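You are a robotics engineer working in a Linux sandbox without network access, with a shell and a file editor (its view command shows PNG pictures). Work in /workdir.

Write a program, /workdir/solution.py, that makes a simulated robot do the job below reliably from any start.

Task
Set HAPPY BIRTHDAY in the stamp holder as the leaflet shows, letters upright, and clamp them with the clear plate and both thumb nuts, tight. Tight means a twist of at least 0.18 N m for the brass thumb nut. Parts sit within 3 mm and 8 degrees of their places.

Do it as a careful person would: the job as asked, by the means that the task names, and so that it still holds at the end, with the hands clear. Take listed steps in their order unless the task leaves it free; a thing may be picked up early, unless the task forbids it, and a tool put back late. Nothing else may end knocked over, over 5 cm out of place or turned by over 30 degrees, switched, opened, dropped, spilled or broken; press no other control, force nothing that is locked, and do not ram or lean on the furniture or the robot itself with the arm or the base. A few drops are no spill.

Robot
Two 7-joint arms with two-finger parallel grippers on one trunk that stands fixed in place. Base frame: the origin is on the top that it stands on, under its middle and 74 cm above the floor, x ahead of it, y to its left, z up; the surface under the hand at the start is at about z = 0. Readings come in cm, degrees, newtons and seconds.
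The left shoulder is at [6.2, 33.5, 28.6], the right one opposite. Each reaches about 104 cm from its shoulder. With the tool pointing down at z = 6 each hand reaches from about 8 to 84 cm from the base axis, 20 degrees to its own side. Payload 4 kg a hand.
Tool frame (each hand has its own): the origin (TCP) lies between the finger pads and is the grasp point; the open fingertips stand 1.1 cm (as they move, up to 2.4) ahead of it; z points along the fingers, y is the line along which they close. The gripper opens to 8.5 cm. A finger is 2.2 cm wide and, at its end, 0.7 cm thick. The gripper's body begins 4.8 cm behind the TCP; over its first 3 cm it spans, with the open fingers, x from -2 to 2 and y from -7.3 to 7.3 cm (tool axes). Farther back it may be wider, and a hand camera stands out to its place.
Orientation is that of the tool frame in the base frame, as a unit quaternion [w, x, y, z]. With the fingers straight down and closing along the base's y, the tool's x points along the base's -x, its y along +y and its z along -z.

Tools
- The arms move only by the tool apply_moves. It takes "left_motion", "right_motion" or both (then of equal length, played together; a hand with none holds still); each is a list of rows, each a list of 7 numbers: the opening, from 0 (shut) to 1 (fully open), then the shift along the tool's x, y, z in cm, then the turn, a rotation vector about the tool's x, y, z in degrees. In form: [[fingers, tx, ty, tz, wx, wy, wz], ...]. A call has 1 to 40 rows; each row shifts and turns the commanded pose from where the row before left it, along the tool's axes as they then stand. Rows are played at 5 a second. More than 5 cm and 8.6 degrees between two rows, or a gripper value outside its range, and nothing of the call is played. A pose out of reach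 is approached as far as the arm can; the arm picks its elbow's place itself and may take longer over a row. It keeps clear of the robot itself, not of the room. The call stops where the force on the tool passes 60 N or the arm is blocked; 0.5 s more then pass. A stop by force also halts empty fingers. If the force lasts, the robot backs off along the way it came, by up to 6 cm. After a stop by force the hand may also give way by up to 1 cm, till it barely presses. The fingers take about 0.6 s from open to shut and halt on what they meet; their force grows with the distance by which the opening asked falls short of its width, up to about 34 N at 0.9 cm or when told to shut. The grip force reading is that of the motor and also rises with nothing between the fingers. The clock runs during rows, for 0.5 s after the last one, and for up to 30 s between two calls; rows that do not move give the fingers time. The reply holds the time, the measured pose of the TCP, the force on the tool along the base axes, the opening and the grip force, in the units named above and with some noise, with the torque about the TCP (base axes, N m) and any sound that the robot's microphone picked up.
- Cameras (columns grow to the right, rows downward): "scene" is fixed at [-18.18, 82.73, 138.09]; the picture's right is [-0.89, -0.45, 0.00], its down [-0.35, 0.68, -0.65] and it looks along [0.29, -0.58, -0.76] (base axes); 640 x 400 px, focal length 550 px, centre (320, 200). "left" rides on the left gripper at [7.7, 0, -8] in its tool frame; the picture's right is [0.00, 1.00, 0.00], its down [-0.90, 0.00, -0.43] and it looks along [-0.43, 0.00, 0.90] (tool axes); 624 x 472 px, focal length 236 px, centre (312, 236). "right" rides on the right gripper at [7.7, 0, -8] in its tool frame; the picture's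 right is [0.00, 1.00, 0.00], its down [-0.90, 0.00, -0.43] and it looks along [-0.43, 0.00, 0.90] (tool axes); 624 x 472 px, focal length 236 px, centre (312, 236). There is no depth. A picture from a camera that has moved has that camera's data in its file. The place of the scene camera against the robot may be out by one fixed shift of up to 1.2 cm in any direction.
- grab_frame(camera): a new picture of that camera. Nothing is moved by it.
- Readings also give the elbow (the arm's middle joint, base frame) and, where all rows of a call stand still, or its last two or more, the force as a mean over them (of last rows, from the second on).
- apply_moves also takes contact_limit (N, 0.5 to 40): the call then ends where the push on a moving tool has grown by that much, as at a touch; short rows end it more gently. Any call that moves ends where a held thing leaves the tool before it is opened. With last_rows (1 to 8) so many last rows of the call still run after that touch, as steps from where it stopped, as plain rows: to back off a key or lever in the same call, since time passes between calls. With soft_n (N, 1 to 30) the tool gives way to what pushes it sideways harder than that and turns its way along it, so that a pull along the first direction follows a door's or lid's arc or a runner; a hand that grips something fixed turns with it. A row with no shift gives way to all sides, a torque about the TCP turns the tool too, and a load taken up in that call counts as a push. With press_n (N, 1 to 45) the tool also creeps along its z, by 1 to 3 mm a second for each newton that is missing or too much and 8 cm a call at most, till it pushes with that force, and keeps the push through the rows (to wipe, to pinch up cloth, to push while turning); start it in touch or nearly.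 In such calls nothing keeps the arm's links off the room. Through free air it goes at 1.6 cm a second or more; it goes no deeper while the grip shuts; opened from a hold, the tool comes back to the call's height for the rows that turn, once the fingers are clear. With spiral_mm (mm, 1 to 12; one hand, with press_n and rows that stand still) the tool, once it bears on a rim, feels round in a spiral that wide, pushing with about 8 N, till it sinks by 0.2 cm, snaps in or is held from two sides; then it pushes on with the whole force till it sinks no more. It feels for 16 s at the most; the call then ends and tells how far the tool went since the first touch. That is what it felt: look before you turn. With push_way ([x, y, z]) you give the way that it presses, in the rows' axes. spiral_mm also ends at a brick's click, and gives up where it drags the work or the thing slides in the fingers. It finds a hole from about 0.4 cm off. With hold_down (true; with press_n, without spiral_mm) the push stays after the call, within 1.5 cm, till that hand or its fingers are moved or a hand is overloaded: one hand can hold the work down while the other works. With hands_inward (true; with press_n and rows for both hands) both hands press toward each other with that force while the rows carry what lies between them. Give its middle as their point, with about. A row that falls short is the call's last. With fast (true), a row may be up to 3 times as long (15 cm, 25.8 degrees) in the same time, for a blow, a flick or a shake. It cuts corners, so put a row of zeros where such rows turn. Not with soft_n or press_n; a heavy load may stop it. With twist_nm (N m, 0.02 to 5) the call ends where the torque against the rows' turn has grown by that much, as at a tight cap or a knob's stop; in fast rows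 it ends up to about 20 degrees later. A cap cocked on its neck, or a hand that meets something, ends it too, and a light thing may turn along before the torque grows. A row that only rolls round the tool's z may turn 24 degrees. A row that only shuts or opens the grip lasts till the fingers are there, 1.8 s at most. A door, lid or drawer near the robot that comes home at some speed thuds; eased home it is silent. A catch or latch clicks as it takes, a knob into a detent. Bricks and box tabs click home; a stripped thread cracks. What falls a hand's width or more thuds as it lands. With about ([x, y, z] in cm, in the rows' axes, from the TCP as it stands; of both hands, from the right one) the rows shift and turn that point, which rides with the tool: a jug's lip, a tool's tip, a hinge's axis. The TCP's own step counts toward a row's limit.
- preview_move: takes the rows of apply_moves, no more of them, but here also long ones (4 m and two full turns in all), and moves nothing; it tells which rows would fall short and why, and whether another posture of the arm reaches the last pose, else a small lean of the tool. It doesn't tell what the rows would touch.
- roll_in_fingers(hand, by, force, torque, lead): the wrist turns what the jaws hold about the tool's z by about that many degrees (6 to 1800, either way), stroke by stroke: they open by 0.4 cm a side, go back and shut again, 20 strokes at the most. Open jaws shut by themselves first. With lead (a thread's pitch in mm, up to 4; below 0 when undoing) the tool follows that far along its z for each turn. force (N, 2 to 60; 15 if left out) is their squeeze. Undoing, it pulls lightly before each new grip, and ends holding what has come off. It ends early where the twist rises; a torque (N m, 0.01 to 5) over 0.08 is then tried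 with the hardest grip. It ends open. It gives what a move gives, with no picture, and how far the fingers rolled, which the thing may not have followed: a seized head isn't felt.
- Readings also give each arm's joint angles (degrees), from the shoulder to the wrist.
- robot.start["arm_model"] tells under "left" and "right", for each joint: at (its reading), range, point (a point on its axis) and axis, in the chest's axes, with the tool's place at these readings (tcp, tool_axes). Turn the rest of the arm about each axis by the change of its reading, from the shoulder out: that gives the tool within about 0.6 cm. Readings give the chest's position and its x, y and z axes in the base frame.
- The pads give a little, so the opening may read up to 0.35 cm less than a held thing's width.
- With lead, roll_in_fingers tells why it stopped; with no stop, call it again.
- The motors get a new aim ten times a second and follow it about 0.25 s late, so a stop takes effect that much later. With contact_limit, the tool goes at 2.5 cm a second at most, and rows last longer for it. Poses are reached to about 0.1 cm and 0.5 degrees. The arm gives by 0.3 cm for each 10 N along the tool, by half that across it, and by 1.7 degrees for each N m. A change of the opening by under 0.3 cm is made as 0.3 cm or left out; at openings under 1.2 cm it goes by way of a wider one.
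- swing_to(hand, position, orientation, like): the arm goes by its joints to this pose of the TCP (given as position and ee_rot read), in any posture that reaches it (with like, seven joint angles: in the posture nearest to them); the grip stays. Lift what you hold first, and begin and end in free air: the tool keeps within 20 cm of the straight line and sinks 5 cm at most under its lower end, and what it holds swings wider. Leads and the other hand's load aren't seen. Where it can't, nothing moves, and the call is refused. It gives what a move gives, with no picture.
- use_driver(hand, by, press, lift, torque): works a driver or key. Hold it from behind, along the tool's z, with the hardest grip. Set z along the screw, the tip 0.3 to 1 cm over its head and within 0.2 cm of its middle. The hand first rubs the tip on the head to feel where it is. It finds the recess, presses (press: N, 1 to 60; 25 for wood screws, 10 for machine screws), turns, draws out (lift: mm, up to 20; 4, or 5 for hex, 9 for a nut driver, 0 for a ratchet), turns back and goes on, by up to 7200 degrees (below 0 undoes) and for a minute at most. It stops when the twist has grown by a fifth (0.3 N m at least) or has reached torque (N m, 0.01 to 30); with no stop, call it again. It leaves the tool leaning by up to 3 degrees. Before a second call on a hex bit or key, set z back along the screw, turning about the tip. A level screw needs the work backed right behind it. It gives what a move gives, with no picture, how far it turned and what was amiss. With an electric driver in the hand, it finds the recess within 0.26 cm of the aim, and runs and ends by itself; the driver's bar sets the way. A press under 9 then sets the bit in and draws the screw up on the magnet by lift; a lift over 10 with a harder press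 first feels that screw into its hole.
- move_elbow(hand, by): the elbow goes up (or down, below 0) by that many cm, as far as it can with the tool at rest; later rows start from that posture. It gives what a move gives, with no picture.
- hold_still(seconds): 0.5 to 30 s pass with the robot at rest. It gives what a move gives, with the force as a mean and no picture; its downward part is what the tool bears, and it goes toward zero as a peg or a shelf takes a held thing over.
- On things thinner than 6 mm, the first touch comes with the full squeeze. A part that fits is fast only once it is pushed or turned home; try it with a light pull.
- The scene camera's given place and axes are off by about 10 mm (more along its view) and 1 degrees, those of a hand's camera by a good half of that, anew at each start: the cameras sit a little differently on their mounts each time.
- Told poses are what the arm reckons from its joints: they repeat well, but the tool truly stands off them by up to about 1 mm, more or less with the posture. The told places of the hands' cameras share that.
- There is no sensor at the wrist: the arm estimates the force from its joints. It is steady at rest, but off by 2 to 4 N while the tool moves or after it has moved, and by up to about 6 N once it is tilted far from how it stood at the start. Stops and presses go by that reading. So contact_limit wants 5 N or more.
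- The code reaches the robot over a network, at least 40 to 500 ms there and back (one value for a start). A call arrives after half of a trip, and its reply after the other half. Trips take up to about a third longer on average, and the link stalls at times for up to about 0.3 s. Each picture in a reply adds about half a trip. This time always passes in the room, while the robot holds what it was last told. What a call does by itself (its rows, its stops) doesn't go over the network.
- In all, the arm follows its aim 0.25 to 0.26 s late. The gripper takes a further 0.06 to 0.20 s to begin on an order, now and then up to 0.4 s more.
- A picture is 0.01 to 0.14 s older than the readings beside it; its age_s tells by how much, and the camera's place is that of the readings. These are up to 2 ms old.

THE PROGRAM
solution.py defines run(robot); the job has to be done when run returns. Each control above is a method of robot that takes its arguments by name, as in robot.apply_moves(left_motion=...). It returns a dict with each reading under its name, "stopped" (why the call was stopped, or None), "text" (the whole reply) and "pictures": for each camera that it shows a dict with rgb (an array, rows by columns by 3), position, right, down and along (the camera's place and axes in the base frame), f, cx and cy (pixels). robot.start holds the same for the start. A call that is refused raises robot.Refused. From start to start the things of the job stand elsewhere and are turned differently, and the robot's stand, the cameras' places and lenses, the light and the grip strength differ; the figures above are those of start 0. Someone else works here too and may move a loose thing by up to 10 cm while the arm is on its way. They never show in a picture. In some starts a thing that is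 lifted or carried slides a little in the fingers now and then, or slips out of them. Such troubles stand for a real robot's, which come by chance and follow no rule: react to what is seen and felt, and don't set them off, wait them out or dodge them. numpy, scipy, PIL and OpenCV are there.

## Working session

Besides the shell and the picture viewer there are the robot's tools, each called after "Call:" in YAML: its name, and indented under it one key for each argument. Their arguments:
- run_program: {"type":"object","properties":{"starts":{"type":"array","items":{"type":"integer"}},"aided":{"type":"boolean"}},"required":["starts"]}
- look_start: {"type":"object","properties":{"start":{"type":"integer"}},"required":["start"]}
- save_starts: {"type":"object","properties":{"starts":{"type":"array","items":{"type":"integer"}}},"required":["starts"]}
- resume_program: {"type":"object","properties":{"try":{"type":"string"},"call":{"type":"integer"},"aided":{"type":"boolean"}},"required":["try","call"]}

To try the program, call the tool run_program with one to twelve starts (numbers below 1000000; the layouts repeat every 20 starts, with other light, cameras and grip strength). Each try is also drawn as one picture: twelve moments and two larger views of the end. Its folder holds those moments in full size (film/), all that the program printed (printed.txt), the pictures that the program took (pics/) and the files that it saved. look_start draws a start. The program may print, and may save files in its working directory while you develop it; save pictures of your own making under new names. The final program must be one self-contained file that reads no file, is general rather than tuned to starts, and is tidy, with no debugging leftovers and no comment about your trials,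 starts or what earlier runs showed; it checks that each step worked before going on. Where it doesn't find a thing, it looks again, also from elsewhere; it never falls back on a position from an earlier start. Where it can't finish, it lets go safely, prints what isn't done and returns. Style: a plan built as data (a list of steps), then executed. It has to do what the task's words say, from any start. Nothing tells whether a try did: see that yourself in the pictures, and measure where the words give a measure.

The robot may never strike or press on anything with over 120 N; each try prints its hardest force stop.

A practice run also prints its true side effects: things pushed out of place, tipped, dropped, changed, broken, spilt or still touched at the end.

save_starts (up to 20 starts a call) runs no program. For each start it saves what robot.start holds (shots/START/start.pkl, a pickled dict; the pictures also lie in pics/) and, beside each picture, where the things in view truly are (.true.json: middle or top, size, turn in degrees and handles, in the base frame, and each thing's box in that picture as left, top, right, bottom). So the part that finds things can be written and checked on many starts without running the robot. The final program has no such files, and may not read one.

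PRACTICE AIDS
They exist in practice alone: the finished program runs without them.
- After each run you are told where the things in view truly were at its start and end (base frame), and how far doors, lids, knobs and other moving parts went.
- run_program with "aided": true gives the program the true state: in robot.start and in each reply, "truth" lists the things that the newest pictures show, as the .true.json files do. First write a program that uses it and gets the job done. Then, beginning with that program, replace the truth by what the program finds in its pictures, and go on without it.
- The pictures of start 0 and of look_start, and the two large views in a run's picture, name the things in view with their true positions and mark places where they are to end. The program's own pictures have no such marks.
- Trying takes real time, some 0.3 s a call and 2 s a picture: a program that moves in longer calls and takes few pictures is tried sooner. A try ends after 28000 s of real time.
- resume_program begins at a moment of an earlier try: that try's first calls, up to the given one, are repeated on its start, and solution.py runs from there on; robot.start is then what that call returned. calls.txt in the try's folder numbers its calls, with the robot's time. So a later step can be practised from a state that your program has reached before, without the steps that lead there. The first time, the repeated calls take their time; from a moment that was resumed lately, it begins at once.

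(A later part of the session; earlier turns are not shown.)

```bash
cd /workdir && cat src/d4_bench.py src/e_arm.py
```

```text
# ---------------------------------------------------------------- what stands where

def meet(rays, z):
    """The point nearest to some rays, drawn weakly toward the height z, and how far it misses them."""
    across = [np.eye(3) - np.outer(way, way) for _, way in rays]
    p = np.linalg.solve(sum(across) + np.diag([0, 0, 0.002]),
                        sum(a @ eye for a, (eye, _) in zip(across, rays)) + 0.002 * z * UP)
    return p, max(np.linalg.norm(a @ (p - eye)) for a, (eye, _) in zip(across, rays))


def ray_at(ray, z):
    eye, way = ray
    return eye + way * (z - eye[2]) / way[2]


def confirm(view, thing):
    """The name and frame of a known peg or nut that shows at its place, even in shade or glare; or None."""
    if not (view.faces(thing.frame.p) and view.sees(thing.frame.p[None])[0]):
        return None
    if thing.name == NUT:
        frame, share = fit_nut(view, thing.frame, (0.3, 0.3, 0.001))
        return (NUT, frame) if share > NUT_SHARE else None
    letter, frame, misfit = read_label(view, thing.frame)
    return (letter, frame) if letter == thing.name and misfit < KNOWN_MISFIT else None


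class Bench:
    """The board with its fittings, the things that lie loose and those that have been put in place."""

    def __init__(self, holder):
        self.holder = holder
        self.loose, self.placed = [], {}
        self.leaflet_reach = {side: WORK_WIDTH for side in (1, -1)}          # to the holder's left and right

    @property
    def board(self):
        return self.holder.p[2] - HOLDER_SIZE[2]

    @property
    def things(self):
        return self.loose + list(self.placed.values())

    def named(self, name):
        return [thing for thing in self.loose if thing.name == name]

    def near(self, place, distance, *names):
        return [thing for thing in self.loose if thing.name in names and np.linalg.norm(thing.middle - place) < distance]

    def forget(self, things):
        self.loose = [thing for thing in self.loose if thing not in things]
        self.placed = {place: thing for place, thing in self.placed.items() if thing not in things}

    def fixed(self, parts):
        return [Box.at(self.holder, centre, size) for centre, size in parts]

    def slabs(self):
        return self.fixed([BOARD, ((0, 0, -HOLDER_SIZE[2] / 2), HOLDER_SIZE)])

    def standing(self, without=None):
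        """All that rises from the board."""
        studs = [((0, s * STUD_Y, STUD_HEIGHT / 2), (2 * STUD_RADIUS, 2 * STUD_RADIUS, STUD_HEIGHT)) for s in (1, -1)]
        things = [box for thing in self.things if thing is not without for box in thing.boxes]
        return self.slabs()[1:] + self.fixed(studs + FITTINGS) + things

    def coloured(self, eye, without=None):
        """All that is known to be of wood or brass, as it shows from a place."""
        rim = [box for box in self.fixed(BOARD_RIM) if not self.slabs()[0].hides(eye, box.frame.p, -0.02)]
        return self.fixed(FITTINGS) + rim + [thing.boxes[-1] for thing in self.things if thing is not without]

    def leaflet_face(self, back):
        """The frame of the leaflet's foot, set back by so much; z runs up its face."""
        return self.holder @ Frame(np.array([LEAFLET_FOOT + back, 0, -HOLDER_TOP]), turn("y", LEAFLET_LEAN))

    def leaflet(self, back=0.0):
        """The leaflet and the space behind it. Print that went unseen is allowed for at both ends."""
        left, right = self.leaflet_reach.values()
        width = max(left + right, 2 * LEAFLET_WIDTH - left - right)
        return Box.at(self.leaflet_face(back), (10, (left - right) / 2, 14), (20, width, 33))

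    def obstacles(self, without=None):
        """All that a hand could meet. The leaflet is taken to stand no nearer than a thing that leans on it."""
        back = 0.0
        if without is not None and self.leaflet().distance(without.boxes[0].corners()).min() < 0:
            depth = self.leaflet_face(0.0).into(without.boxes[0].corners())[:, 0].max()
            back = min(depth / np.cos(np.radians(LEAFLET_LEAN)), 2.5)
        walls = [((0, s * (WORK_WIDTH + 20), 0), (200, 40, 200)) for s in (1, -1)]
        walls.append(((WORK_DEPTH + 20, 0, 0), (40, 200, 200)))
        return [self.leaflet(back), self.slabs()[0], *self.standing(without),
                *self.fixed([((0, 0, -HOLDER_TOP - 10), (200, 200, 20)), *walls])]

    def within_reach(self, p):
        x, y, _ = self.holder.into(p)
        return -20 < x < WORK_DEPTH - 3 and abs(y) < WORK_WIDTH and self.leaflet(2.0).distance(p) > 0

    def on_holder(self, thing):
        return (np.abs(self.holder.into(thing.middle)[:2]) < np.array(HOLDER_SIZE[:2]) / 2 + 0.5).all()

    def floor(self, p, slots=True):
        """The height at which a thing rests at that place."""
        q = self.holder.into(p)[:2]
        if slots and np.abs(RACK_SLOTS - q).max(1).min() < 0.7:
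            return self.board + RACK_FLOOR
        if (np.abs(q) < np.array(HOLDER_SIZE[:2]) / 2).all():
            return self.holder.p[2] - SLOT_DEPTH * (slots and any(np.abs(q - (s.x, s.y)).max() < 0.5 for s in SLOTS))
        return self.board - BOARD_HEIGHT * (np.abs(q - BOARD[0][:2]) > np.array(BOARD[1][:2]) / 2).any()

    def free_spots(self, without):
        """Places on the board with room around them, the roomiest first, well apart."""
        grid = self.holder.out([(x, y, -HOLDER_SIZE[2]) for x in range(-7, 20) for y in range(-36, 37, 2)])
        room = np.min([box.distance(grid + 0.8 * UP) for box in self.standing(without)], 0)
        spots = []
        for k in np.argsort(-room):
            if room[k] > 2.4 and all(np.linalg.norm(grid[k] - p) > 5 for p, _ in spots):
                spots.append((grid[k], room[k]))
        return spots

    def notice(self, view, carried=()):
        """Bring the standing pegs and the nuts up to date with a picture. Gives those that it shows.
        carried holds the boxes of what is in the hand."""
        found = spot_labels(view, self) + spot_nuts(view, self)
        missed = [thing for thing in self.loose if thing.name not in (PLATE, *FALLEN)
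                  and all(np.linalg.norm(thing.frame.p - frame.p) > 1.0 for _, frame in found)]
        found += filter(None, (confirm(view, thing) for thing in missed))
        found = [(name, frame) for name, frame in found
                 if self.within_reach(frame.p) and not any(box.hides(view.eye.p, frame.p, 0.4) for box in carried)]
        shown = [thing for thing in (self.merge(view, name, frame) for name, frame in found) if thing]
        for thing in self.loose:
            top = thing.frame.out(CORNERS[::2] * (0.6 * thing.size[0], 0.6 * thing.size[1], 0))
            if (thing not in shown and thing.name not in (PLATE, *FALLEN) and view.fineness(thing.frame.p) > 10
                    and unit(view.eye.p - thing.frame.p)[2] > 0.72
                    and view.sees(top, [*self.standing(thing), *carried], 0.2).all()):
                self.forget([thing])
        return shown

    def merge(self, view, name, frame):
        """Add a sighting to the thing that it shows, which may be a new one or may have been moved."""
        seen = Thing(name, frame, [(view.eye.p, unit(frame.p - view.eye.p))], view.fineness(frame.p))
        ray, height = seen.rays[0], seen.size[2]

        def miss(thing):
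            return np.linalg.norm(ray_at(ray, thing.frame.p[2]) - thing.frame.p)

        if any(miss(thing) < 1.0 or (name == thing.name == NUT and miss(thing) < 6) for thing in self.placed.values()):
            return None
        if name == NUT and self.near(seen.middle, 1.5, FALLEN_NUT):
            return None
        self.forget(self.near(seen.middle, 1.0, FALLEN_PEG))
        thing = min((t for t in self.loose if t.size == seen.size and t.name not in FALLEN
                     and miss(t) < (2.5 if t.name == name else 1.0)), key=miss, default=seen)
        if name == "I" and frame.R[:, 0] @ thing.frame.R[:, 0] < 0:
            frame = frame @ level((0, 0, 0), 180)
        rays = thing.rays + [ray]
        p, gap = meet(rays, frame.p[2])
        if gap > 0.3 or abs(p[2] - self.floor(p) - height) > 0.7 or not thing.rays:
            rays, p, thing.fineness = [ray], frame.p, 0.0
        top = self.floor(p, slots=name != NUT) + height
        if seen.fineness > 0.85 * thing.fineness or abs(top - thing.frame.p[2]) > 0.5:
            thing.name, thing.fineness, thing.frame = name, seen.fineness, Frame(ray_at(ray, top), frame.R)
        thing.rays = rays[-4:]
        if thing is seen:
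            self.loose.append(thing)
        return thing

    def notice_leaflet(self, views, side):
        """Find how far the leaflet's print reaches to one side."""
        scale, half = 4, (1.5, 40.0)
        band = self.leaflet_face(0.7) @ Frame(7.0 * UP, turn("y", -90))
        ys = half[1] - (np.arange(2 * half[1] * scale) + 0.5) / scale
        printed = np.zeros(len(ys), bool)
        for view in views:
            flat, seen = view.patch(np.log(view.grey + 20), band, half, scale)
            ink = (cv2.blur(flat, (7, 7)) - flat > 0.07) * cv2.erode(seen.astype(np.uint8), np.ones((7, 7)))
            printed |= ink.sum(0) >= 2
        if printed.sum() > 10 * scale:
            self.leaflet_reach[side] = np.max(side * ys[printed]) + 1.0

    def notice_plate(self, view):
        others = [box for thing in self.things for box in thing.boxes]
        frame = spot_plate(view, (self.board + PLATE_REST, self.board + PLATE_SIZE[2]), others)
        if frame is not None:
            self.loose.append(Thing(PLATE, frame))

    def notice_fallen(self, views):
        """Look for fallen pegs and nuts in pictures that were taken one after the other."""
        places = spot_fallen(views, self)
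        for _ in range(8):
            if not places:
                break
            name, place = places[0]
            nearest = sorted((view for view in views if view.sees(place[None])[0]),
                             key=lambda view: np.linalg.norm(view.eye.p - place))
            thing = fit_fallen(nearest[:4], self, name, place)
            places = [(other, p) for other, p in places if other != name or np.linalg.norm(p - place) > 1.6]
            if thing is not None:
                places = [(other, p) for other, p in places if thing.boxes[0].distance(p) > 0.8]
                self.add_fallen(thing)

    def add_fallen(self, thing):
        """Take in a fitted outline. One of a nut may show that it lies flat after all, or that it only seemed to."""
        if thing.name == FALLEN_NUT:
            if thing.frame.tilt < 25 and self.near(thing.middle, 1.0, NUT):
                return
            self.forget(self.near(thing.middle, 1.8, NUT, FALLEN_NUT))
            thing.name = NUT if thing.frame.tilt < 0.1 else FALLEN_NUT
        self.loose.append(thing)


def refit_held(view, way):
    """How a thing sits in the fingers, which fix all but its shift between the pads and its swing."""
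    frame, name = view.tool @ way.held, way.thing.name
    if name == NUT:
        fitted, share = fit_nut(view, frame, (0.12, 0.12, 0.15), (6, 3, 2, 1.5))
        return view.tool.inverse() @ fitted if share > 0.6 else way.held
    if name == PLATE:
        fitted, share = fit_plate(view, frame, (0.05, 0.3, 0.03, 0.3, 0.01, 0.3), (5, 3, 2, 1.5))
        return view.tool.inverse() @ fitted if share > 0.6 else way.held
    readings = [read_label(view, frame.shifted(slide * frame.R[:, 2])) for slide in np.arange(-1.0, 2.6, 0.35)]
    letter, label, misfit = min(readings, key=lambda reading: reading[2])
    if letter != name or misfit > HELD_MISFIT:
        return way.held
    top, _ = meet([(view.eye.p, unit(label.p - view.eye.p)), (frame.p, frame.R[:, 2])], frame.p[2])
    return way.held @ Frame(frame.into(top) * UP)


# ---------------------------------------------------------------- the arms

JOINT_STEP = 10.5                                  # up to this much a row, the arm turns its joints as little as it can
BRISK = dict(stride=8.0, swing=15.0, fast=True)


class Arms:
    """Both arms: where they are told to be, and the calls that move them."""

    def __init__(self, robot):
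        self.robot, self.reply = robot, robot.start
        self.model = {hand: {key: np.array(value) for key, value in robot.start["arm_model"][hand].items()}
                      for hand in HANDS}
        self.chest = Frame(np.array(robot.start["chest position"], float))
        self.shoulder = {hand: self.chest.out(self.model[hand]["point"][1]) for hand in HANDS}
        self.sense = {hand: np.sign(self.model[hand]["axis"][[0, 6], 2]) for hand in HANDS}
        self.elbow_bound = self.shoulder["right"][1] - 8.0          # the least y that an elbow may have
        self.opening = {hand: self.gap(hand) for hand in HANDS}
        self.mount = {hand: CAMERA_MOUNT for hand in HANDS}
        self.aim = {hand: self.here(hand) for hand in HANDS}

    # ---- readings

    def tool(self, hand):
        w, x, y, z = self.reply[hand + "_ee_rot"]
        return Frame(np.array(self.reply[hand + "_position"], float), Rotation.from_quat([x, y, z, w]).as_matrix())

    def joints(self, hand):
        return np.array(self.reply[hand + "_joint angles"], float)

    def gap(self, hand):
        return self.reply[hand + "_finger_gap"]

    def here(self, hand):
        """The measured pose; the last joint settles the yaw's number of whole turns."""
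        tool = self.tool(hand)
        return Aim.of(tool, azimuth(self.reach(hand, tool)) + self.sense[hand][1] * self.joints(hand)[6])

    def look(self, hand):
        return View(hand, self.robot.grab_frame(camera=hand)["pictures"][hand], self.gap(hand), self.mount[hand])

    def note(self, hand, reply, goal=None):
        """Take in a reply, and tell whether the goal was reached. The commanded pose is
        only known by reckoning, so it is drawn toward the measured one."""
        self.reply = reply
        here = self.aim[hand] = self.here(hand)
        if goal is None or reply["stopped"] or here.differs(goal, 0.7, 2.5):
            return False
        self.aim[hand] = goal.toward(here, np.clip(np.linalg.norm(here.p - goal.p) / 0.2, 0.3, 1.0))
        return True

    # ---- postures

    def reach(self, hand, tool):
        """From the shoulder to the wrist."""
        return tool.p - WRIST_TO_TCP * tool.R[:, 2] - self.shoulder[hand]

    def aim_for(self, hand, tool):
        """A tool frame as the aim that twists the wrist least."""
        return Aim.of(tool, azimuth(self.reach(hand, tool)) + 25 * SIDE[hand])

    def strain(self, hand, aim):
        """How near a pose brings the arm to its limits, with the elbow on top: 0 is at ease, 1 is at an end.
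        A twist that would make the arm swing its elbow outward is allowed less."""
        tool = aim.frame
        reach = self.reach(hand, tool)
        length = np.linalg.norm(reach)
        if not 24.8 < length < 72.0:
            return 9.0
        along = (length ** 2 + UPPER_ARM ** 2 - FOREARM ** 2) / (2 * length)
        elbow = unit(reach) * along + unit(square_to(UP, reach)) * np.sqrt(UPPER_ARM ** 2 - along ** 2)
        bend = angle_between(reach - elbow, tool.R[:, 2])
        plain = aim.yaw - azimuth(reach)
        twist = SIDE[hand] * (plain + wrap(azimuth(tool.R.T @ (reach - elbow)) - plain))
        elbow, wrist = self.shoulder[hand] + elbow, self.shoulder[hand] + reach
        links = np.array([elbow, (elbow + wrist) / 2, wrist, (wrist + tool.p) / 2])[:, None, :2]
        body = np.linalg.norm(links - [self.chest.p[:2], self.shoulder[OTHER[hand]][:2]], axis=2).min()
        slant = np.clip(-aim.lean - 20, 0, 20) / 20              # a hand that leans far back can't avoid much twist
        return max(0.0, (twist - 105 - 18 * slant) / 60, (-twist - 90 - 48 * slant) / 35,
                   (bend - 95) / 20, (30 - bend) / 22,
                   (29 - length) / 4.2, (length - 66) / 6, (self.elbow_bound + 6 - elbow[1]) / 6, (19 - body) / 5,
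                   (8 - wrist[0]) / 8)

    def skeleton(self, hand, joints):
        """The tool's frame at some joint angles, and a point on each joint's axis and its direction."""
        model, moved, points, axes = self.model[hand], self.chest, [], []
        for point, axis, change in zip(model["point"], unit(model["axis"]), joints - model["at"]):
            points.append(moved.out(point))
            axes.append(moved.R @ axis)
            R = spin(axis * change)
            moved = moved @ Frame(point - R @ point, R)
        return moved @ Frame(model["tcp"], model["tool_axes"].T), np.array(points), np.array(axes)

    def nearest_joints(self, hand, joints, goal):
        """The joint angles that bring the tool to a frame close by."""
        for _ in range(2):
            tool, points, axes = self.skeleton(hand, joints)
            miss = np.r_[(goal.p - tool.p) / 100, Rotation.from_matrix(goal.R @ tool.R.T).as_rotvec()]
            jacobian = np.vstack([np.cross(axes, tool.p - points).T / 100, axes.T])
            joints = joints + np.clip(np.degrees(np.linalg.lstsq(jacobian, miss, rcond=1e-3)[0]), -12, 12)
        return joints

    def elbow(self, hand, joints):
        """The elbow's place, and how far it has swung from the top about the line from shoulder to wrist."""
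        _, shoulder, _, elbow, _, wrist, _ = self.skeleton(hand, joints)[1]
        return elbow, angle_between(square_to(elbow - shoulder, wrist - shoulder), square_to(UP, wrist - shoulder))

    def strays(self, hand, joints):
        """Whether a posture is one that raising the elbow should mend."""
        place, swung = self.elbow(hand, joints)
        return (place[1] < self.elbow_bound or swung > 40 or abs(joints[2]) > 62
                or swung > 12 and (abs(joints[5]) > 108 or np.abs(joints[[0, 4, 6]]).max() > 150))

    def raise_elbow(self, hand):
        """Bring the elbow back on top. An arm that is bent over backward is swung round, if it is high up."""
        aim, joints = self.aim[hand], self.joints(hand)
        try:
            if joints[1] < 0 and abs(joints[2]) > 45 and aim.p[2] > 22:
                outward = azimuth(self.reach(hand, aim.frame))
                first, last = self.sense[hand] * (outward, aim.yaw - outward)
                self.note(hand, self.robot.swing_to(
                    hand=hand, position=self.reply[hand + "_position"], orientation=self.reply[hand + "_ee_rot"],
                    like=np.array([first, 15, 0, joints[3], 0, joints[5], last]).tolist()))
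            elif self.elbow(hand, joints)[1] > 3 or abs(joints[2]) > 25:
                self.note(hand, self.robot.move_elbow(hand=hand, by=15), aim)
        except self.robot.Refused:
            pass

    # ---- moves

    def foresee(self, hand, path, stride, swing):
        """The poses of the rows that lead along a path, and the joint angles that the arm will have at each."""
        aims, postures, joints = [], [], self.joints(hand)
        for start, end in zip([self.aim[hand], *path], path):
            track = [joints]
            shares = np.linspace(0, 1, 3 * step_count(start, end, stride, swing) + 1)
            for share in shares[1:]:
                joints = self.nearest_joints(hand, joints, start.toward(end, share).frame)
                track.append(joints)
            clock = np.r_[0, np.cumsum(np.maximum(np.abs(np.diff(track, axis=0)).max(1) / JOINT_STEP, 1 / 3))]
            for share in np.interp(np.linspace(0, clock[-1], int(np.ceil(clock[-1] - 1e-6)) + 1)[1:], clock, shares):
                aims.append(start.toward(end, share))
                postures.append(track[np.abs(shares - share).argmin()])
        return aims, postures

    def motion(self, hand, aims):
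        """The rows from the commanded pose through the aims, as an argument for a call."""
        rows, opening = [], float(np.clip(self.opening[hand] / FULL_GAP, 0, 1))
        for before, after in zip([self.aim[hand], *aims], aims):
            step = before.frame.inverse() @ after.frame
            rows.append([opening, *step.p.tolist(), *Rotation.from_matrix(step.R).as_rotvec(degrees=True).tolist()])
        return {hand + "_motion": rows}

    def can_follow(self, hand, path):
        try:
            reply = self.robot.preview_move(**self.motion(hand, list(steps_along([self.aim[hand], *path], 40, 60))))
        except self.robot.Refused:
            return False
        return "fall short" not in reply["text"]

    def move(self, hand, *path, gap=None, stride=4.8, swing=8.3, **options):
        """Follow a path, and raise the elbow wherever it would stray. Tells whether the hand got to the end."""
        self.opening[hand] = self.opening[hand] if gap is None else gap
        raised = False
        while path:
            aims, postures = self.foresee(hand, path, stride, swing)
            count = next((k for k, joints in enumerate(postures[:40]) if self.strays(hand, joints)), 40)
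            if count < 40 and not raised:
                self.raise_elbow(hand)
                raised = True
                continue
            count = max(count, 3)
            elbows = [self.elbow(hand, joints)[0][1] for joints in [self.joints(hand), *postures[:count]]]
            if min(elbows) < min(elbows[0] - 0.5, self.elbow_bound - 1.5):
                raise Trouble(f"the {hand} elbow would come too near the wall")
            reply = self.robot.apply_moves(**self.motion(hand, aims[:count]), **options)
            if not self.note(hand, reply, aims[:count][-1]):
                return False
            path, raised = aims[count:], False
        return True

    def go(self, hand, *path, **options):
        """Follow a path through free air."""
        if not self.move(hand, *path, **options):
            raise Trouble(f"the {hand} hand did not get where it was sent: {self.reply['stopped'] or 'it fell short'}")

    def grip(self, hand, gap):
        self.opening[hand] = gap
        self.reply = self.robot.apply_moves(**{hand + "_motion": [[gap / FULL_GAP, 0, 0, 0, 0, 0, 0]]})
        return self.gap(hand)

    def feel(self, hand, width):
        """Press straight down lightly and feel round in a spiral of some width for the way in."""
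        rows = {hand + "_motion": [[self.opening[hand] / FULL_GAP, 0, 0, 0, 0, 0, 0]] * 3}
        down = (-self.tool(hand).R[2]).tolist()
        self.note(hand, self.robot.apply_moves(**rows, press_n=8, spiral_mm=10 * width, push_way=down))

    def screw(self, hand, angle):
        """Turn the nut between the fingers down its thread. Gives the angle made, and whether the twist rose."""
        self.note(hand, self.robot.roll_in_fingers(hand=hand, by=angle, lead=10 * THREAD_LEAD, torque=SNUG))
        self.opening[hand] = self.gap(hand)
        return self.reply["fingers rolled"], "rose to the torque" in self.reply["text"]

    def wring(self, hand, angle):
        """Turn the nut between the fingers with the hardest grip, and let go. When it stands, the pads ride over
        its corners and their gap swings. Gives the twist that it bore then, or 0 if it turned all the way."""
        start, twists = self.aim[hand], []
        gaps = [self.grip(hand, 0.0)]
        for turned in np.arange(8.0, angle, 8.0):
            self.go(hand, Aim(self.aim[hand].p, start.yaw - turned), stride=2.0, swing=5.0)
            gaps.append(self.gap(hand))
            twists.append(self.reply[hand + "_moment"][2])
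            stands = np.abs(np.diff(gaps[-10:])).sum() > 0.6
            if stands:
                break
        self.grip(hand, NUT_GAP)
        return (max(twists[-9:]) - self.reply[hand + "_moment"][2]) * stands


def step_count(start, end, stride, swing):
    angle = np.hypot(end.yaw - start.yaw, end.lean - start.lean) + abs(end.roll - start.roll)
    return int(np.ceil(max(1, np.linalg.norm(end.p - start.p) / stride - 1e-6, angle / swing - 1e-6)))


def steps_along(path, stride, swing):
    """Poses along a path, after its first one, no farther apart than a stride and a swing."""
    for start, end in zip(path, path[1:]):
        count = step_count(start, end, stride, swing)
        yield from (start.toward(end, (k + 1) / count) for k in range(count))
```

```bash
cd /workdir && cat src/f_plan.py; sed -n 1,270p src/g_job.py
```

```text
# ---------------------------------------------------------------- choosing grasps and routes

TRAVEL_HEIGHT, MOST_STRAIN, MOST_TILT, LEAST_ROOM = 14.0, 0.85, 61.0, 0.08


@dataclass(frozen=True, eq=False)
class Way:
    """How a thing is to be carried: the hand, its hold, and its poses at both ends."""
    thing: Thing
    hand: str
    held: Frame
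    width: float
    gap: float
    pick: Aim
    cost: float
    goal: Frame = None
    place: Aim = None


@dataclass(frozen=True, eq=False)
class Hold:
    """A way to pinch a thing, in the thing's own frame."""
    line: np.ndarray               # along which the fingers close
    depth: float                   # of the point between the pads, below the thing's top
    width: float
    plays: tuple                   # how much wider the fingers may open
    leans: tuple = (0,)
    shifts: tuple = (0,)           # of the pads, sideways
    cost: float = 0.0


def holds(thing):
    x, y, z = np.eye(3)
    flats, slants = [turn("z", a)[0] for a in range(0, 180, 30)], (0, -15, 15, -30, 30, 35, -40, -47, -60)
    if thing.name == PLATE:
        return [Hold(x, 1.4 - HANDLE_SIZE[2], HANDLE_SIZE[0], (1.6,))]
    if thing.name == NUT:
        return [Hold(line, 0.5, NUT_FLATS, (1.3, 0.7), (0, -10, 10, -20, 20)) for line in flats]
    if thing.name == FALLEN_NUT:
        return [*(Hold(line, NUT_HEAD / 2, NUT_FLATS, (1.3, 0.7), slants) for line in flats),
                Hold(z, NUT_HEIGHT / 2, NUT_HEIGHT, (1.1, 0.6), slants[:3], cost=0.5)]
    if thing.name == FALLEN_PEG:
        length, shifts = PEG_SIZE[2], (0, 0.4, -0.4, 0.75, -0.75)
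        return [*(Hold(line, depth, PEG_SIZE[0], (1.1, 0.6), slants) for line in (x, y) for depth in (1.5, 0.8, 2.3)),
                Hold(z, length / 2, length, (1.3, 0.7), slants[:5], shifts, 0.3),
                *(Hold(turn("x", askew) @ z, length / 2, length + 0.1, (1.2,), slants[:3], shifts, 0.8)
                  for askew in (17, -17, 34, -34))]
    return [Hold(line, 0.9, PEG_SIZE[0], (1.1, 0.6), (0, -10, 10, -20, 20, -32), (0, 0.25, -0.25, 0.5, -0.5))
            for line in (x, y)]


def room(aim, gap, boxes):
    """The least distance between the hand and the boxes, up to 1 cm."""
    points, wanted = hand_points(round(gap, 1))
    points, least = aim.frame.out(points), 1.0
    for box in boxes:
        if box.distance(aim.p) < 14 or box.top > 12 or abs(aim.lean) > 25:
            low = points[:, 2] < box.top + 1.5
            least = min(least, np.min(box.distance(points[low]) - wanted[low], initial=1.0))
    return least


def tightness(way, aim, boxes):
    """What the want of room costs at one end of a way, with the fingers open and with them shut."""
    cost = 0.0
    for gap, wanted in ((way.gap, 0.42), (way.width, 0.55)):
        least = room(aim, gap, boxes)
        if least < LEAST_ROOM:
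            return np.inf
        cost += 1.5 * max(wanted - least, 0)
    return cost


class Planner:
    def __init__(self, arms, bench):
        self.arms, self.bench, self.shunned = arms, bench, []

    def effort(self, hand, aim):
        """What a pose costs the arm; infinite where it is out of bounds."""
        strain, beyond = self.arms.strain(hand, aim), -SIDE[hand] * self.bench.holder.into(aim.p)[1]
        if strain > MOST_STRAIN or beyond > 18:
            return np.inf
        failures = sum(hand == other and not aim.differs(failed, 1.8, 8) for other, failed in self.shunned)
        return strain + 0.004 * abs(aim.lean) + 0.01 * max(beyond, 0) + 0.7 * failures

    def picks(self, thing):
        """All the ways in which a hand can reach to pinch a thing, whatever stands around it."""
        ways, lifts = [], (0, 0.35) if thing.name in FALLEN else (0,)
        for hold in holds(thing):
            line, point, tip = thing.frame.R @ hold.line, thing.frame.out(-hold.depth * UP), fingertip(hold.width)
            if abs(line[2]) > 0.75:
                continue
            down, floor = unit(line * line[2] - UP), self.bench.floor(point, slots=False)
            for sign, lean, shift, lift in itertools.product((1, -1), hold.leans, hold.shifts, lifts):
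                R = np.column_stack([np.cross(sign * line, down), sign * line, down]) @ turn("y", -lean)
                tool = Frame(point, R).nudged(np.r_[shift, 0, 0.85 - tip, 0, 0, 0])
                lowest = tool.out([(s * 1.1, 0, tip) for s in (1, -1)])[:, 2].min()
                tool = tool.shifted((max(0.0, floor + 0.25 - lowest) + lift) * UP)
                for hand in HANDS:
                    aim, held = self.arms.aim_for(hand, tool), tool.inverse() @ thing.frame
                    cost = self.effort(hand, aim) + hold.cost + 0.1 * abs(shift) + 0.6 * lift
                    ways += [Way(thing, hand, held, hold.width, hold.width + play, aim, cost + 0.3 * (play < 1))
                             for play in hold.plays if cost < np.inf]
        return ways

    def best(self, picks, goals, known=None):
        """The cheapest way from one of the picks to one of the goal frames that leaves the hand room, or None."""
        options, known = [], {} if known is None else known
        for way, goal in itertools.product(picks, goals):
            if goal.R[2] @ way.held.R[2] < -np.cos(np.radians(MOST_TILT)):
                place = self.arms.aim_for(way.hand, goal @ way.held.inverse())
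                cost = way.cost + self.effort(way.hand, place) + abs(place.yaw - way.pick.yaw) / 2000
                if cost < np.inf and abs(place.roll) < 15:
                    options.append((cost, way, goal, place))
        chosen, boxes = None, self.bench.obstacles(picks[0].thing) if picks else []
        for cost, way, goal, place in sorted(options, key=lambda option: option[0]):
            if chosen and cost >= chosen.cost:
                break
            if way not in known:
                known[way] = tightness(way, way.pick, boxes)
            cost += known[way]
            if cost < (chosen.cost if chosen else np.inf):
                cost += tightness(way, place, boxes)
            if cost < (chosen.cost if chosen else np.inf):
                chosen = replace(way, cost=cost, goal=goal, place=place)
        return chosen

    def aside(self, picks, poses, most=np.inf):
        """A way to one of the free spots; poses(spot) gives groups of frames that the thing may take there."""
        thing, known = picks[0].thing, {}

        def merit(entry):
            spot, clear = entry
            ease = min(self.effort(hand, self.arms.aim_for(hand, Aim(spot + 5 * UP, -90 * SIDE[hand]).frame))
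                       for hand in HANDS)
            return ease - 0.2 * min(clear, 5) + 0.01 * np.linalg.norm(spot - thing.frame.p)

        for spot, _ in sorted(self.bench.free_spots(thing), key=merit)[:14]:
            for goals in poses(spot):
                way = self.best(picks, goals, known)
                if way and way.cost < most:
                    return way
        return None

    def upright(self, picks, yaws=range(0, 360, 30), most=np.inf):
        """A way to stand a thing on a free spot, or None."""
        def poses(spot):
            yield [level(spot + picks[0].thing.size[2] * UP, self.bench.holder.yaw + yaw) for yaw in yaws]

        return self.aside(picks, poses, most) if picks else None

    def laid_down(self, picks):
        """A way to lay a fallen thing where it can be taken at a slant and stood up, or None."""
        def poses(spot):
            thing = picks[0].thing
            for heading in self.bench.holder.yaw + np.array([90, -90, 135, -135, 45, -45, 180, 0]):
                frames = [Thing.lying(thing.name, spot, heading, 0, roll).set_on(spot[2]).frame
                          for roll in range(0, 360, 90 if thing.name == FALLEN_PEG else 30)]
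                before, thing.frame = thing.frame, frames[0]
                after = self.best(self.picks(thing), [level(spot + thing.size[2] * UP, a) for a in range(0, 360, 45)])
                thing.frame = before
                if after is not None and after.cost < 2.1:
                    yield frames
                    yield [frame.shifted(0.7 * UP) for frame in frames]

        return self.aside(picks, poses) if picks else None

    def moved_clear(self, picks):
        """A way to take a fallen thing to a free spot just as it lies, or None."""
        def poses(spot):
            thing = picks[0].thing
            yield [Thing(thing.name, level(spot, yaw) @ thing.frame.shifted(-thing.middle)).set_on(spot[2]).frame
                   for yaw in range(0, 360, 45)]

        return self.aside(picks, poses) if picks else None

    def route(self, hand, start, goal, without=None):
        """A path that rises, crosses over all that stands on the board, and comes down to the goal."""
        tall = [box for box in self.bench.obstacles(without) if box.top > 12]
        up, over = (aim.at_height(max(aim.p[2], TRAVEL_HEIGHT)) for aim in (start, goal))
        detour = [Aim(self.bench.holder.out([12, np.clip(self.bench.holder.into(aim.p)[1], -38, 38), 0]), aim.yaw)
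                  .at_height(max(aim.p[2], TRAVEL_HEIGHT + 3)) for aim in (up, over)]
        allowed = max(MOST_STRAIN, self.arms.strain(hand, start), self.arms.strain(hand, up)) + 0.1
        direct = all(self.arms.strain(hand, aim) < allowed and room(aim, 4.0, tall) > 0.5
                     for aim in steps_along([up, over], 4.0, 15.0))
        return [up] * (2 if up.p[2] > start.p[2] + 0.5 else 0) + ([] if direct else detour) + [over, over, goal]


# ---------------------------------------------------------------- the job

STROKE = 200.0                                     # how far the wrist turns a nut with one grip


class Job:
    """The steps of the job. Each raises Trouble when it did not work out, and may then be tried again."""

    def __init__(self, robot):
        self.arms = Arms(robot)
        self.bench = self.planner = None
        self.holder = {}           # the holder as each arm reckons it
        self.load = None           # the way of the thing that is in a hand
        self.parked = set()
        self.turns = {STUD_Y: 0.0, -STUD_Y: 0.0}          # how far the nut on each stud has been turned

    # ---- moving about

    def travel(self, hand, goal, gap=None, without=None):
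        self.park(OTHER[hand])
        self.parked.discard(hand)
        path = self.planner.route(hand, self.arms.aim[hand], goal, without)
        self.arms.go(hand, *path, goal, gap=gap, **({} if self.load else BRISK))

    def park(self, hand):
        if hand not in self.parked:
            rest = Aim(self.bench.holder.out([17, SIDE[hand] * 38, 13]), -SIDE[hand] * 70)
            self.arms.go(hand, *self.planner.route(hand, self.arms.aim[hand], rest), **BRISK)
            if self.arms.elbow(hand, self.arms.joints(hand))[1] > 15:
                self.arms.raise_elbow(hand)
            self.parked.add(hand)

    def carried(self, view):
        return Thing(self.load.thing.name, view.tool @ self.load.held).boxes if self.load else []

    def look(self, hand):
        view = self.arms.look(hand)
        return view, self.bench.notice(view)

    def look_from(self, hand, aim):
        """A picture from a pose, or None if the arm can't go there."""
        if self.planner.effort(hand, aim) == np.inf or room(aim, FULL_GAP, self.bench.obstacles()) < 0.5:
            return None
        self.park(OTHER[hand])
        if not self.arms.can_follow(hand, self.planner.route(hand, self.arms.aim[hand], aim)):
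            return None
        self.travel(hand, aim, gap=FULL_GAP)
        return self.look(hand)[0]

    # ---- finding things

    def find_holder(self):
        arms = self.arms
        arms.raise_elbow("right")
        arms.go("right", Aim(np.array([40.0, -32.0, 21.0]), 70.0), **BRISK)
        for place, yaw in (((35, 2, 26), -150), ((35, 12, 28), -90), ((30, -4, 30), -130)):
            aim = Aim(np.array(place, float), yaw)
            arms.go("left", aim, aim, **BRISK)
            holder, score = spot_holder(arms.look("left"), (28, 0, HOLDER_TOP), (14, 20), np.arange(-40, 41, 4.0))
            if score > 0.4:
                self.bench = Bench(holder)
                self.planner = Planner(arms, self.bench)
                arms.elbow_bound = holder.p[1] - ELBOW_WIDTH
                return
        raise Trouble("the holder is not in sight")

    def calibrate(self, hand):
        """Look at the holder from all round, to learn how the camera truly sits on the hand."""
        arms, holder, side = self.arms, self.bench.holder, SIDE[hand]
        outward, views = azimuth(holder.p - arms.shoulder[hand]), []
        self.park(OTHER[hand])
        for twist, lean, height, back in ((-80, 0, 12, 3), (-40, 0, 9.5, 0), (-30, 18, 14, -2), (30, -22, 11, 3),
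                                          (90, 0, 11, 3)):
            aims = [Aim(holder.p + height * UP - back * turn("z", outward + side * twist)[:, 0],
                        outward + side * twist, tilt) for tilt in (lean, -lean, 0)]
            aim = next((aim for aim in aims if arms.strain(hand, aim) < 0.6), None)
            if aim is not None and arms.can_follow(hand, [aim]):
                self.travel(hand, aim, gap=FULL_GAP)
                views.append(arms.look(hand))
        arms.mount[hand], self.holder[hand] = calibrate(views, holder)
        self.bench.holder = self.holder[hand]

    def survey(self, hand, x=12.0, ys=(4, 13, 22, 31, 40), twist=-90.0):
        """Look over one half of the board."""
        views = []
        for y in ys:
            p = self.bench.holder.out([x, SIDE[hand] * y, 13.0])
            outward = azimuth(p - self.arms.shoulder[hand])
            view = self.look_from(hand, Aim(p, outward + np.clip(SIDE[hand] * twist - outward, -95, 95)))
            if view is not None:
                views.append(view)
                if not any(thing.name == PLATE for thing in self.bench.things):
                    self.bench.notice_plate(view)
        if self.bench.leaflet_reach[SIDE[hand]] == WORK_WIDTH:
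            self.bench.notice_leaflet(views, SIDE[hand])
        self.bench.notice_fallen(views)

    def find(self, name):
        """The loose things of a name. If none is known, look again from elsewhere, and stand up what has fallen."""
        kind = FALLEN_PEG if name in TEXT else FALLEN_NUT if name == NUT else None
        rounds = [(12, (2, 12, 22, 32, 41), -90), (18, (44, 33, 22, 11, 0), 90), (2, (0, 11, 22, 33, 44), 0)]
        searches = [(hand, *stops) for stops in rounds for hand in sorted(HANDS, key=lambda h: h in self.parked)]
        for _ in range(len(searches) + 8):
            if self.bench.named(name):
                return self.bench.named(name)
            if self.bench.named(kind):
                self.stand_up(self.bench.named(kind)[-1])
            elif searches:
                self.survey(*searches.pop(0))
        raise Trouble(f"no {name} is in sight")

    def inspect(self, place):
        """Look at a place from near and from several sides, for what has fallen over there."""
        hand = min(HANDS, key=lambda hand: np.linalg.norm(place - self.arms.shoulder[hand]))
        outward, views = azimuth(place - self.arms.shoulder[hand]), []
        yaws = outward + SIDE[hand] * np.array([-80, 0, 80])
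        shifts = ((0, 0), (-4, 0), (0, 5), (0, -5), (-4, 5), (-4, -5), (-8, 0), (-12, 0), (0, 9), (0, -9))
        for yaw in yaws if abs(yaws[0] - self.arms.aim[hand].yaw) < 80 else yaws[::-1]:
            ahead, left = turn("z", yaw)[:, :2].T
            for forth, aside in shifts:
                view = self.look_from(hand, Aim(place + forth * ahead + aside * left, yaw).at_height(12.0))
                if view is not None:
                    views.append(view)
                    break
        self.bench.forget(self.bench.near(place, 4.0, *FALLEN))
        self.bench.notice_fallen(views)

    # ---- carrying

    def hover(self, aim):
        return aim.raised(3.4 + 0.07 * max(aim.lean, 0))

    def holding(self):
        return self.load is not None and abs(self.arms.gap(self.load.hand) - self.load.width) < 0.3

    def take(self, way):
        """Go to a thing, make sure that it is still there, grip it and lift it."""
        arms, hand, thing, planner = self.arms, way.hand, way.thing, self.planner
        self.park(OTHER[hand])
        there = planner.route(hand, arms.aim[hand], self.hover(way.pick), thing)
        onward = planner.route(hand, way.pick, way.place, thing)
        planner.shunned += [(hand, way.pick), (hand, way.place)]
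        if not arms.can_follow(hand, [*there, way.pick, *onward]):
            raise Trouble("the arm can't follow the planned path")
        self.travel(hand, self.hover(way.pick), gap=way.gap, without=thing)
        del planner.shunned[-1]
        if not self.still_there(thing, *self.look(hand)):
            self.bench.forget([thing])
            raise Trouble(f"the {thing.name} is no longer where it was seen")
        aim = Aim.of(thing.frame @ way.held.inverse(), way.pick.yaw)
        if aim.differs(way.pick, 0.7, 8) or room(aim, way.gap, self.bench.obstacles(thing)) < 0:
            raise Trouble(f"the {thing.name} or its neighbours have been moved")
        if not arms.move(hand, aim.at_height(arms.aim[hand].p[2]), aim, stride=1.0, contact_limit=9):
            raise Trouble(f"the fingers met something on the way down to the {thing.name}")
        offset = arms.tool(hand).into(aim.p) * (1, 0, 1)
        self.bench.forget([thing])
        if abs(arms.grip(hand, 0.0) - way.width) > 0.3:
            arms.grip(hand, way.gap)
            arms.go(hand, self.hover(aim), stride=1.5)
            self.look(hand)
            raise Trouble(f"the fingers did not close on the {thing.name}")
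        self.load = replace(way, held=way.held.shifted(offset))
        arms.go(hand, aim.raised(2.0), stride=1.0, contact_limit=20)
        del planner.shunned[-1]

    def still_there(self, thing, view, shown):
        if thing.name in FALLEN:
            share, area = Shadow(view, self.bench, thing.name, thing.middle, thing).agreement(thing)
            return share > 0.4 or area < 1.0
        if thing.name == PLATE:
            thing.frame, share = fit_plate(view, thing.frame, (0.3, 0.3, 0.1, 0.2, 0.001, 2), (6, 4, 2, 1.5),
                                           self.bench.standing(thing))
            return share > 0.6
        return thing in shown

    def bring(self, goal, height):
        """Carry the load to some height over its goal, and see there how it sits in the fingers."""
        way = self.load
        self.travel(way.hand, self.aim_at(goal).raised(height))
        view = self.arms.look(way.hand)
        if not self.holding():
            raise Trouble(f"the {way.thing.name} has slipped out of the fingers")
        self.load = replace(way, held=refit_held(view, way))
        self.bench.notice(view, self.carried(view))
        return view

    def aim_at(self, goal):
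        return Aim.of(goal @ self.load.held.inverse(), self.load.place.yaw)

    def lower(self, aim, slowly):
        """Go down to a pose, slowly over the last stretch, until the load bears. Gives the height that is left."""
        hand = self.load.hand
        heights = np.linspace(slowly, -0.35, round((slowly + 0.35) / 0.25) + 1)
        self.arms.move(hand, aim.at_height(self.arms.aim[hand].p[2]), *map(aim.raised, heights),
                       stride=0.8, contact_limit=7)
        if not self.holding():
            raise Trouble(f"the {self.load.thing.name} has slipped out of the fingers")
        return self.arms.tool(hand).p[2] - aim.p[2]

    def seat(self, goal, depth):
        """Lower the load into or onto its place, feeling for the way if it catches. Tells whether it is home."""
        hand, aim, slack = self.load.hand, self.aim_at(goal), min(depth / 2, 0.6)
        if room(aim, self.load.width, self.bench.obstacles()) < -0.1:
            return False
        for yaw in (0.0, 0.6):
            if self.lower(replace(aim, yaw=aim.yaw + yaw), depth + 0.25) > slack:
                self.arms.feel(hand, 0.3)
            if self.arms.tool(hand).p[2] - aim.p[2] < slack:
                return True
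            self.arms.go(hand, self.arms.aim[hand].at_height(aim.p[2] + depth + 1.2), stride=1.0)
        return False

    def release(self):
        """Open the fingers and draw them up."""
        way, self.load = self.load, None
        self.arms.grip(way.hand, way.gap)
        aim = self.arms.aim[way.hand]
        self.arms.go(way.hand, aim.raised(1.0), aim.raised(2.0), self.hover(aim), self.hover(aim), stride=2.0)

    def put_down(self):
        """Put the load down at its goal on the open board, and look how it stands."""
        way = self.load
        self.bring(way.goal, 3.0)
        aim = self.aim_at(way.goal)
        if room(aim, way.gap, self.bench.obstacles()) < -0.3 or self.lower(aim, 0.75) > 1.0:
            raise Trouble(f"there is no room to put the {way.thing.name} down")
        self.release()
        thing = Thing(way.thing.name, way.goal)
        if way.goal.tilt > 45 or thing.name == PLATE:
            self.bench.loose.append(thing)
        elif thing.size != PEG_SIZE or not self.bench.near(thing.middle, 1.5, *(t.name for t in self.look(way.hand)[1])):
            self.inspect(thing.middle)

    def way_aside(self, thing):
        """A way to a free spot that turns a peg so that it can be taken by its front and back."""
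        return self.planner.upright(self.planner.picks(thing), (0, 25, -25, 50, -50))

    def make_room(self, thing):
        """When no grasp will do: move the nearest of the job's pegs and nuts away, and report the trouble."""
        def distance(other):
            return np.linalg.norm(other.frame.p - thing.middle)

        near = [other for other in self.bench.loose
                if other is not thing and other.name in {*TEXT, NUT} and distance(other) < 9]
        way = next(filter(None, map(self.way_aside, sorted(near, key=distance))), None)
        if way is not None:
            self.take(way)
            self.put_down()
        raise Trouble(f"there was no room to grasp the {thing.name}")

    def set_aside(self, thing):
        self.take(self.way_aside(thing) or self.make_room(thing))
        self.put_down()

    def stand_up(self, thing):
        """One move toward standing a fallen thing up. If that is too far to turn it, or if it is hemmed in,
        it is first laid down in the open. Of two that touch, the one that is easier to get at goes first."""
        self.inspect(thing.middle)
        planner, things = self.planner, self.bench.near(thing.middle, 4.0, thing.name)
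        picks = [planner.picks(other) for other in sorted(things, key=lambda other: -other.middle[2])]
        plans = (functools.partial(planner.upright, most=2.6), planner.laid_down, planner.moved_clear)
        if things:
            ways = (plan(choice) for plan in plans for choice in picks)
            self.take(next(filter(None, ways), None) or self.make_room(things[0]))
            self.put_down()

    def clear_holder(self):
        """Take away what has fallen onto the holder."""
```

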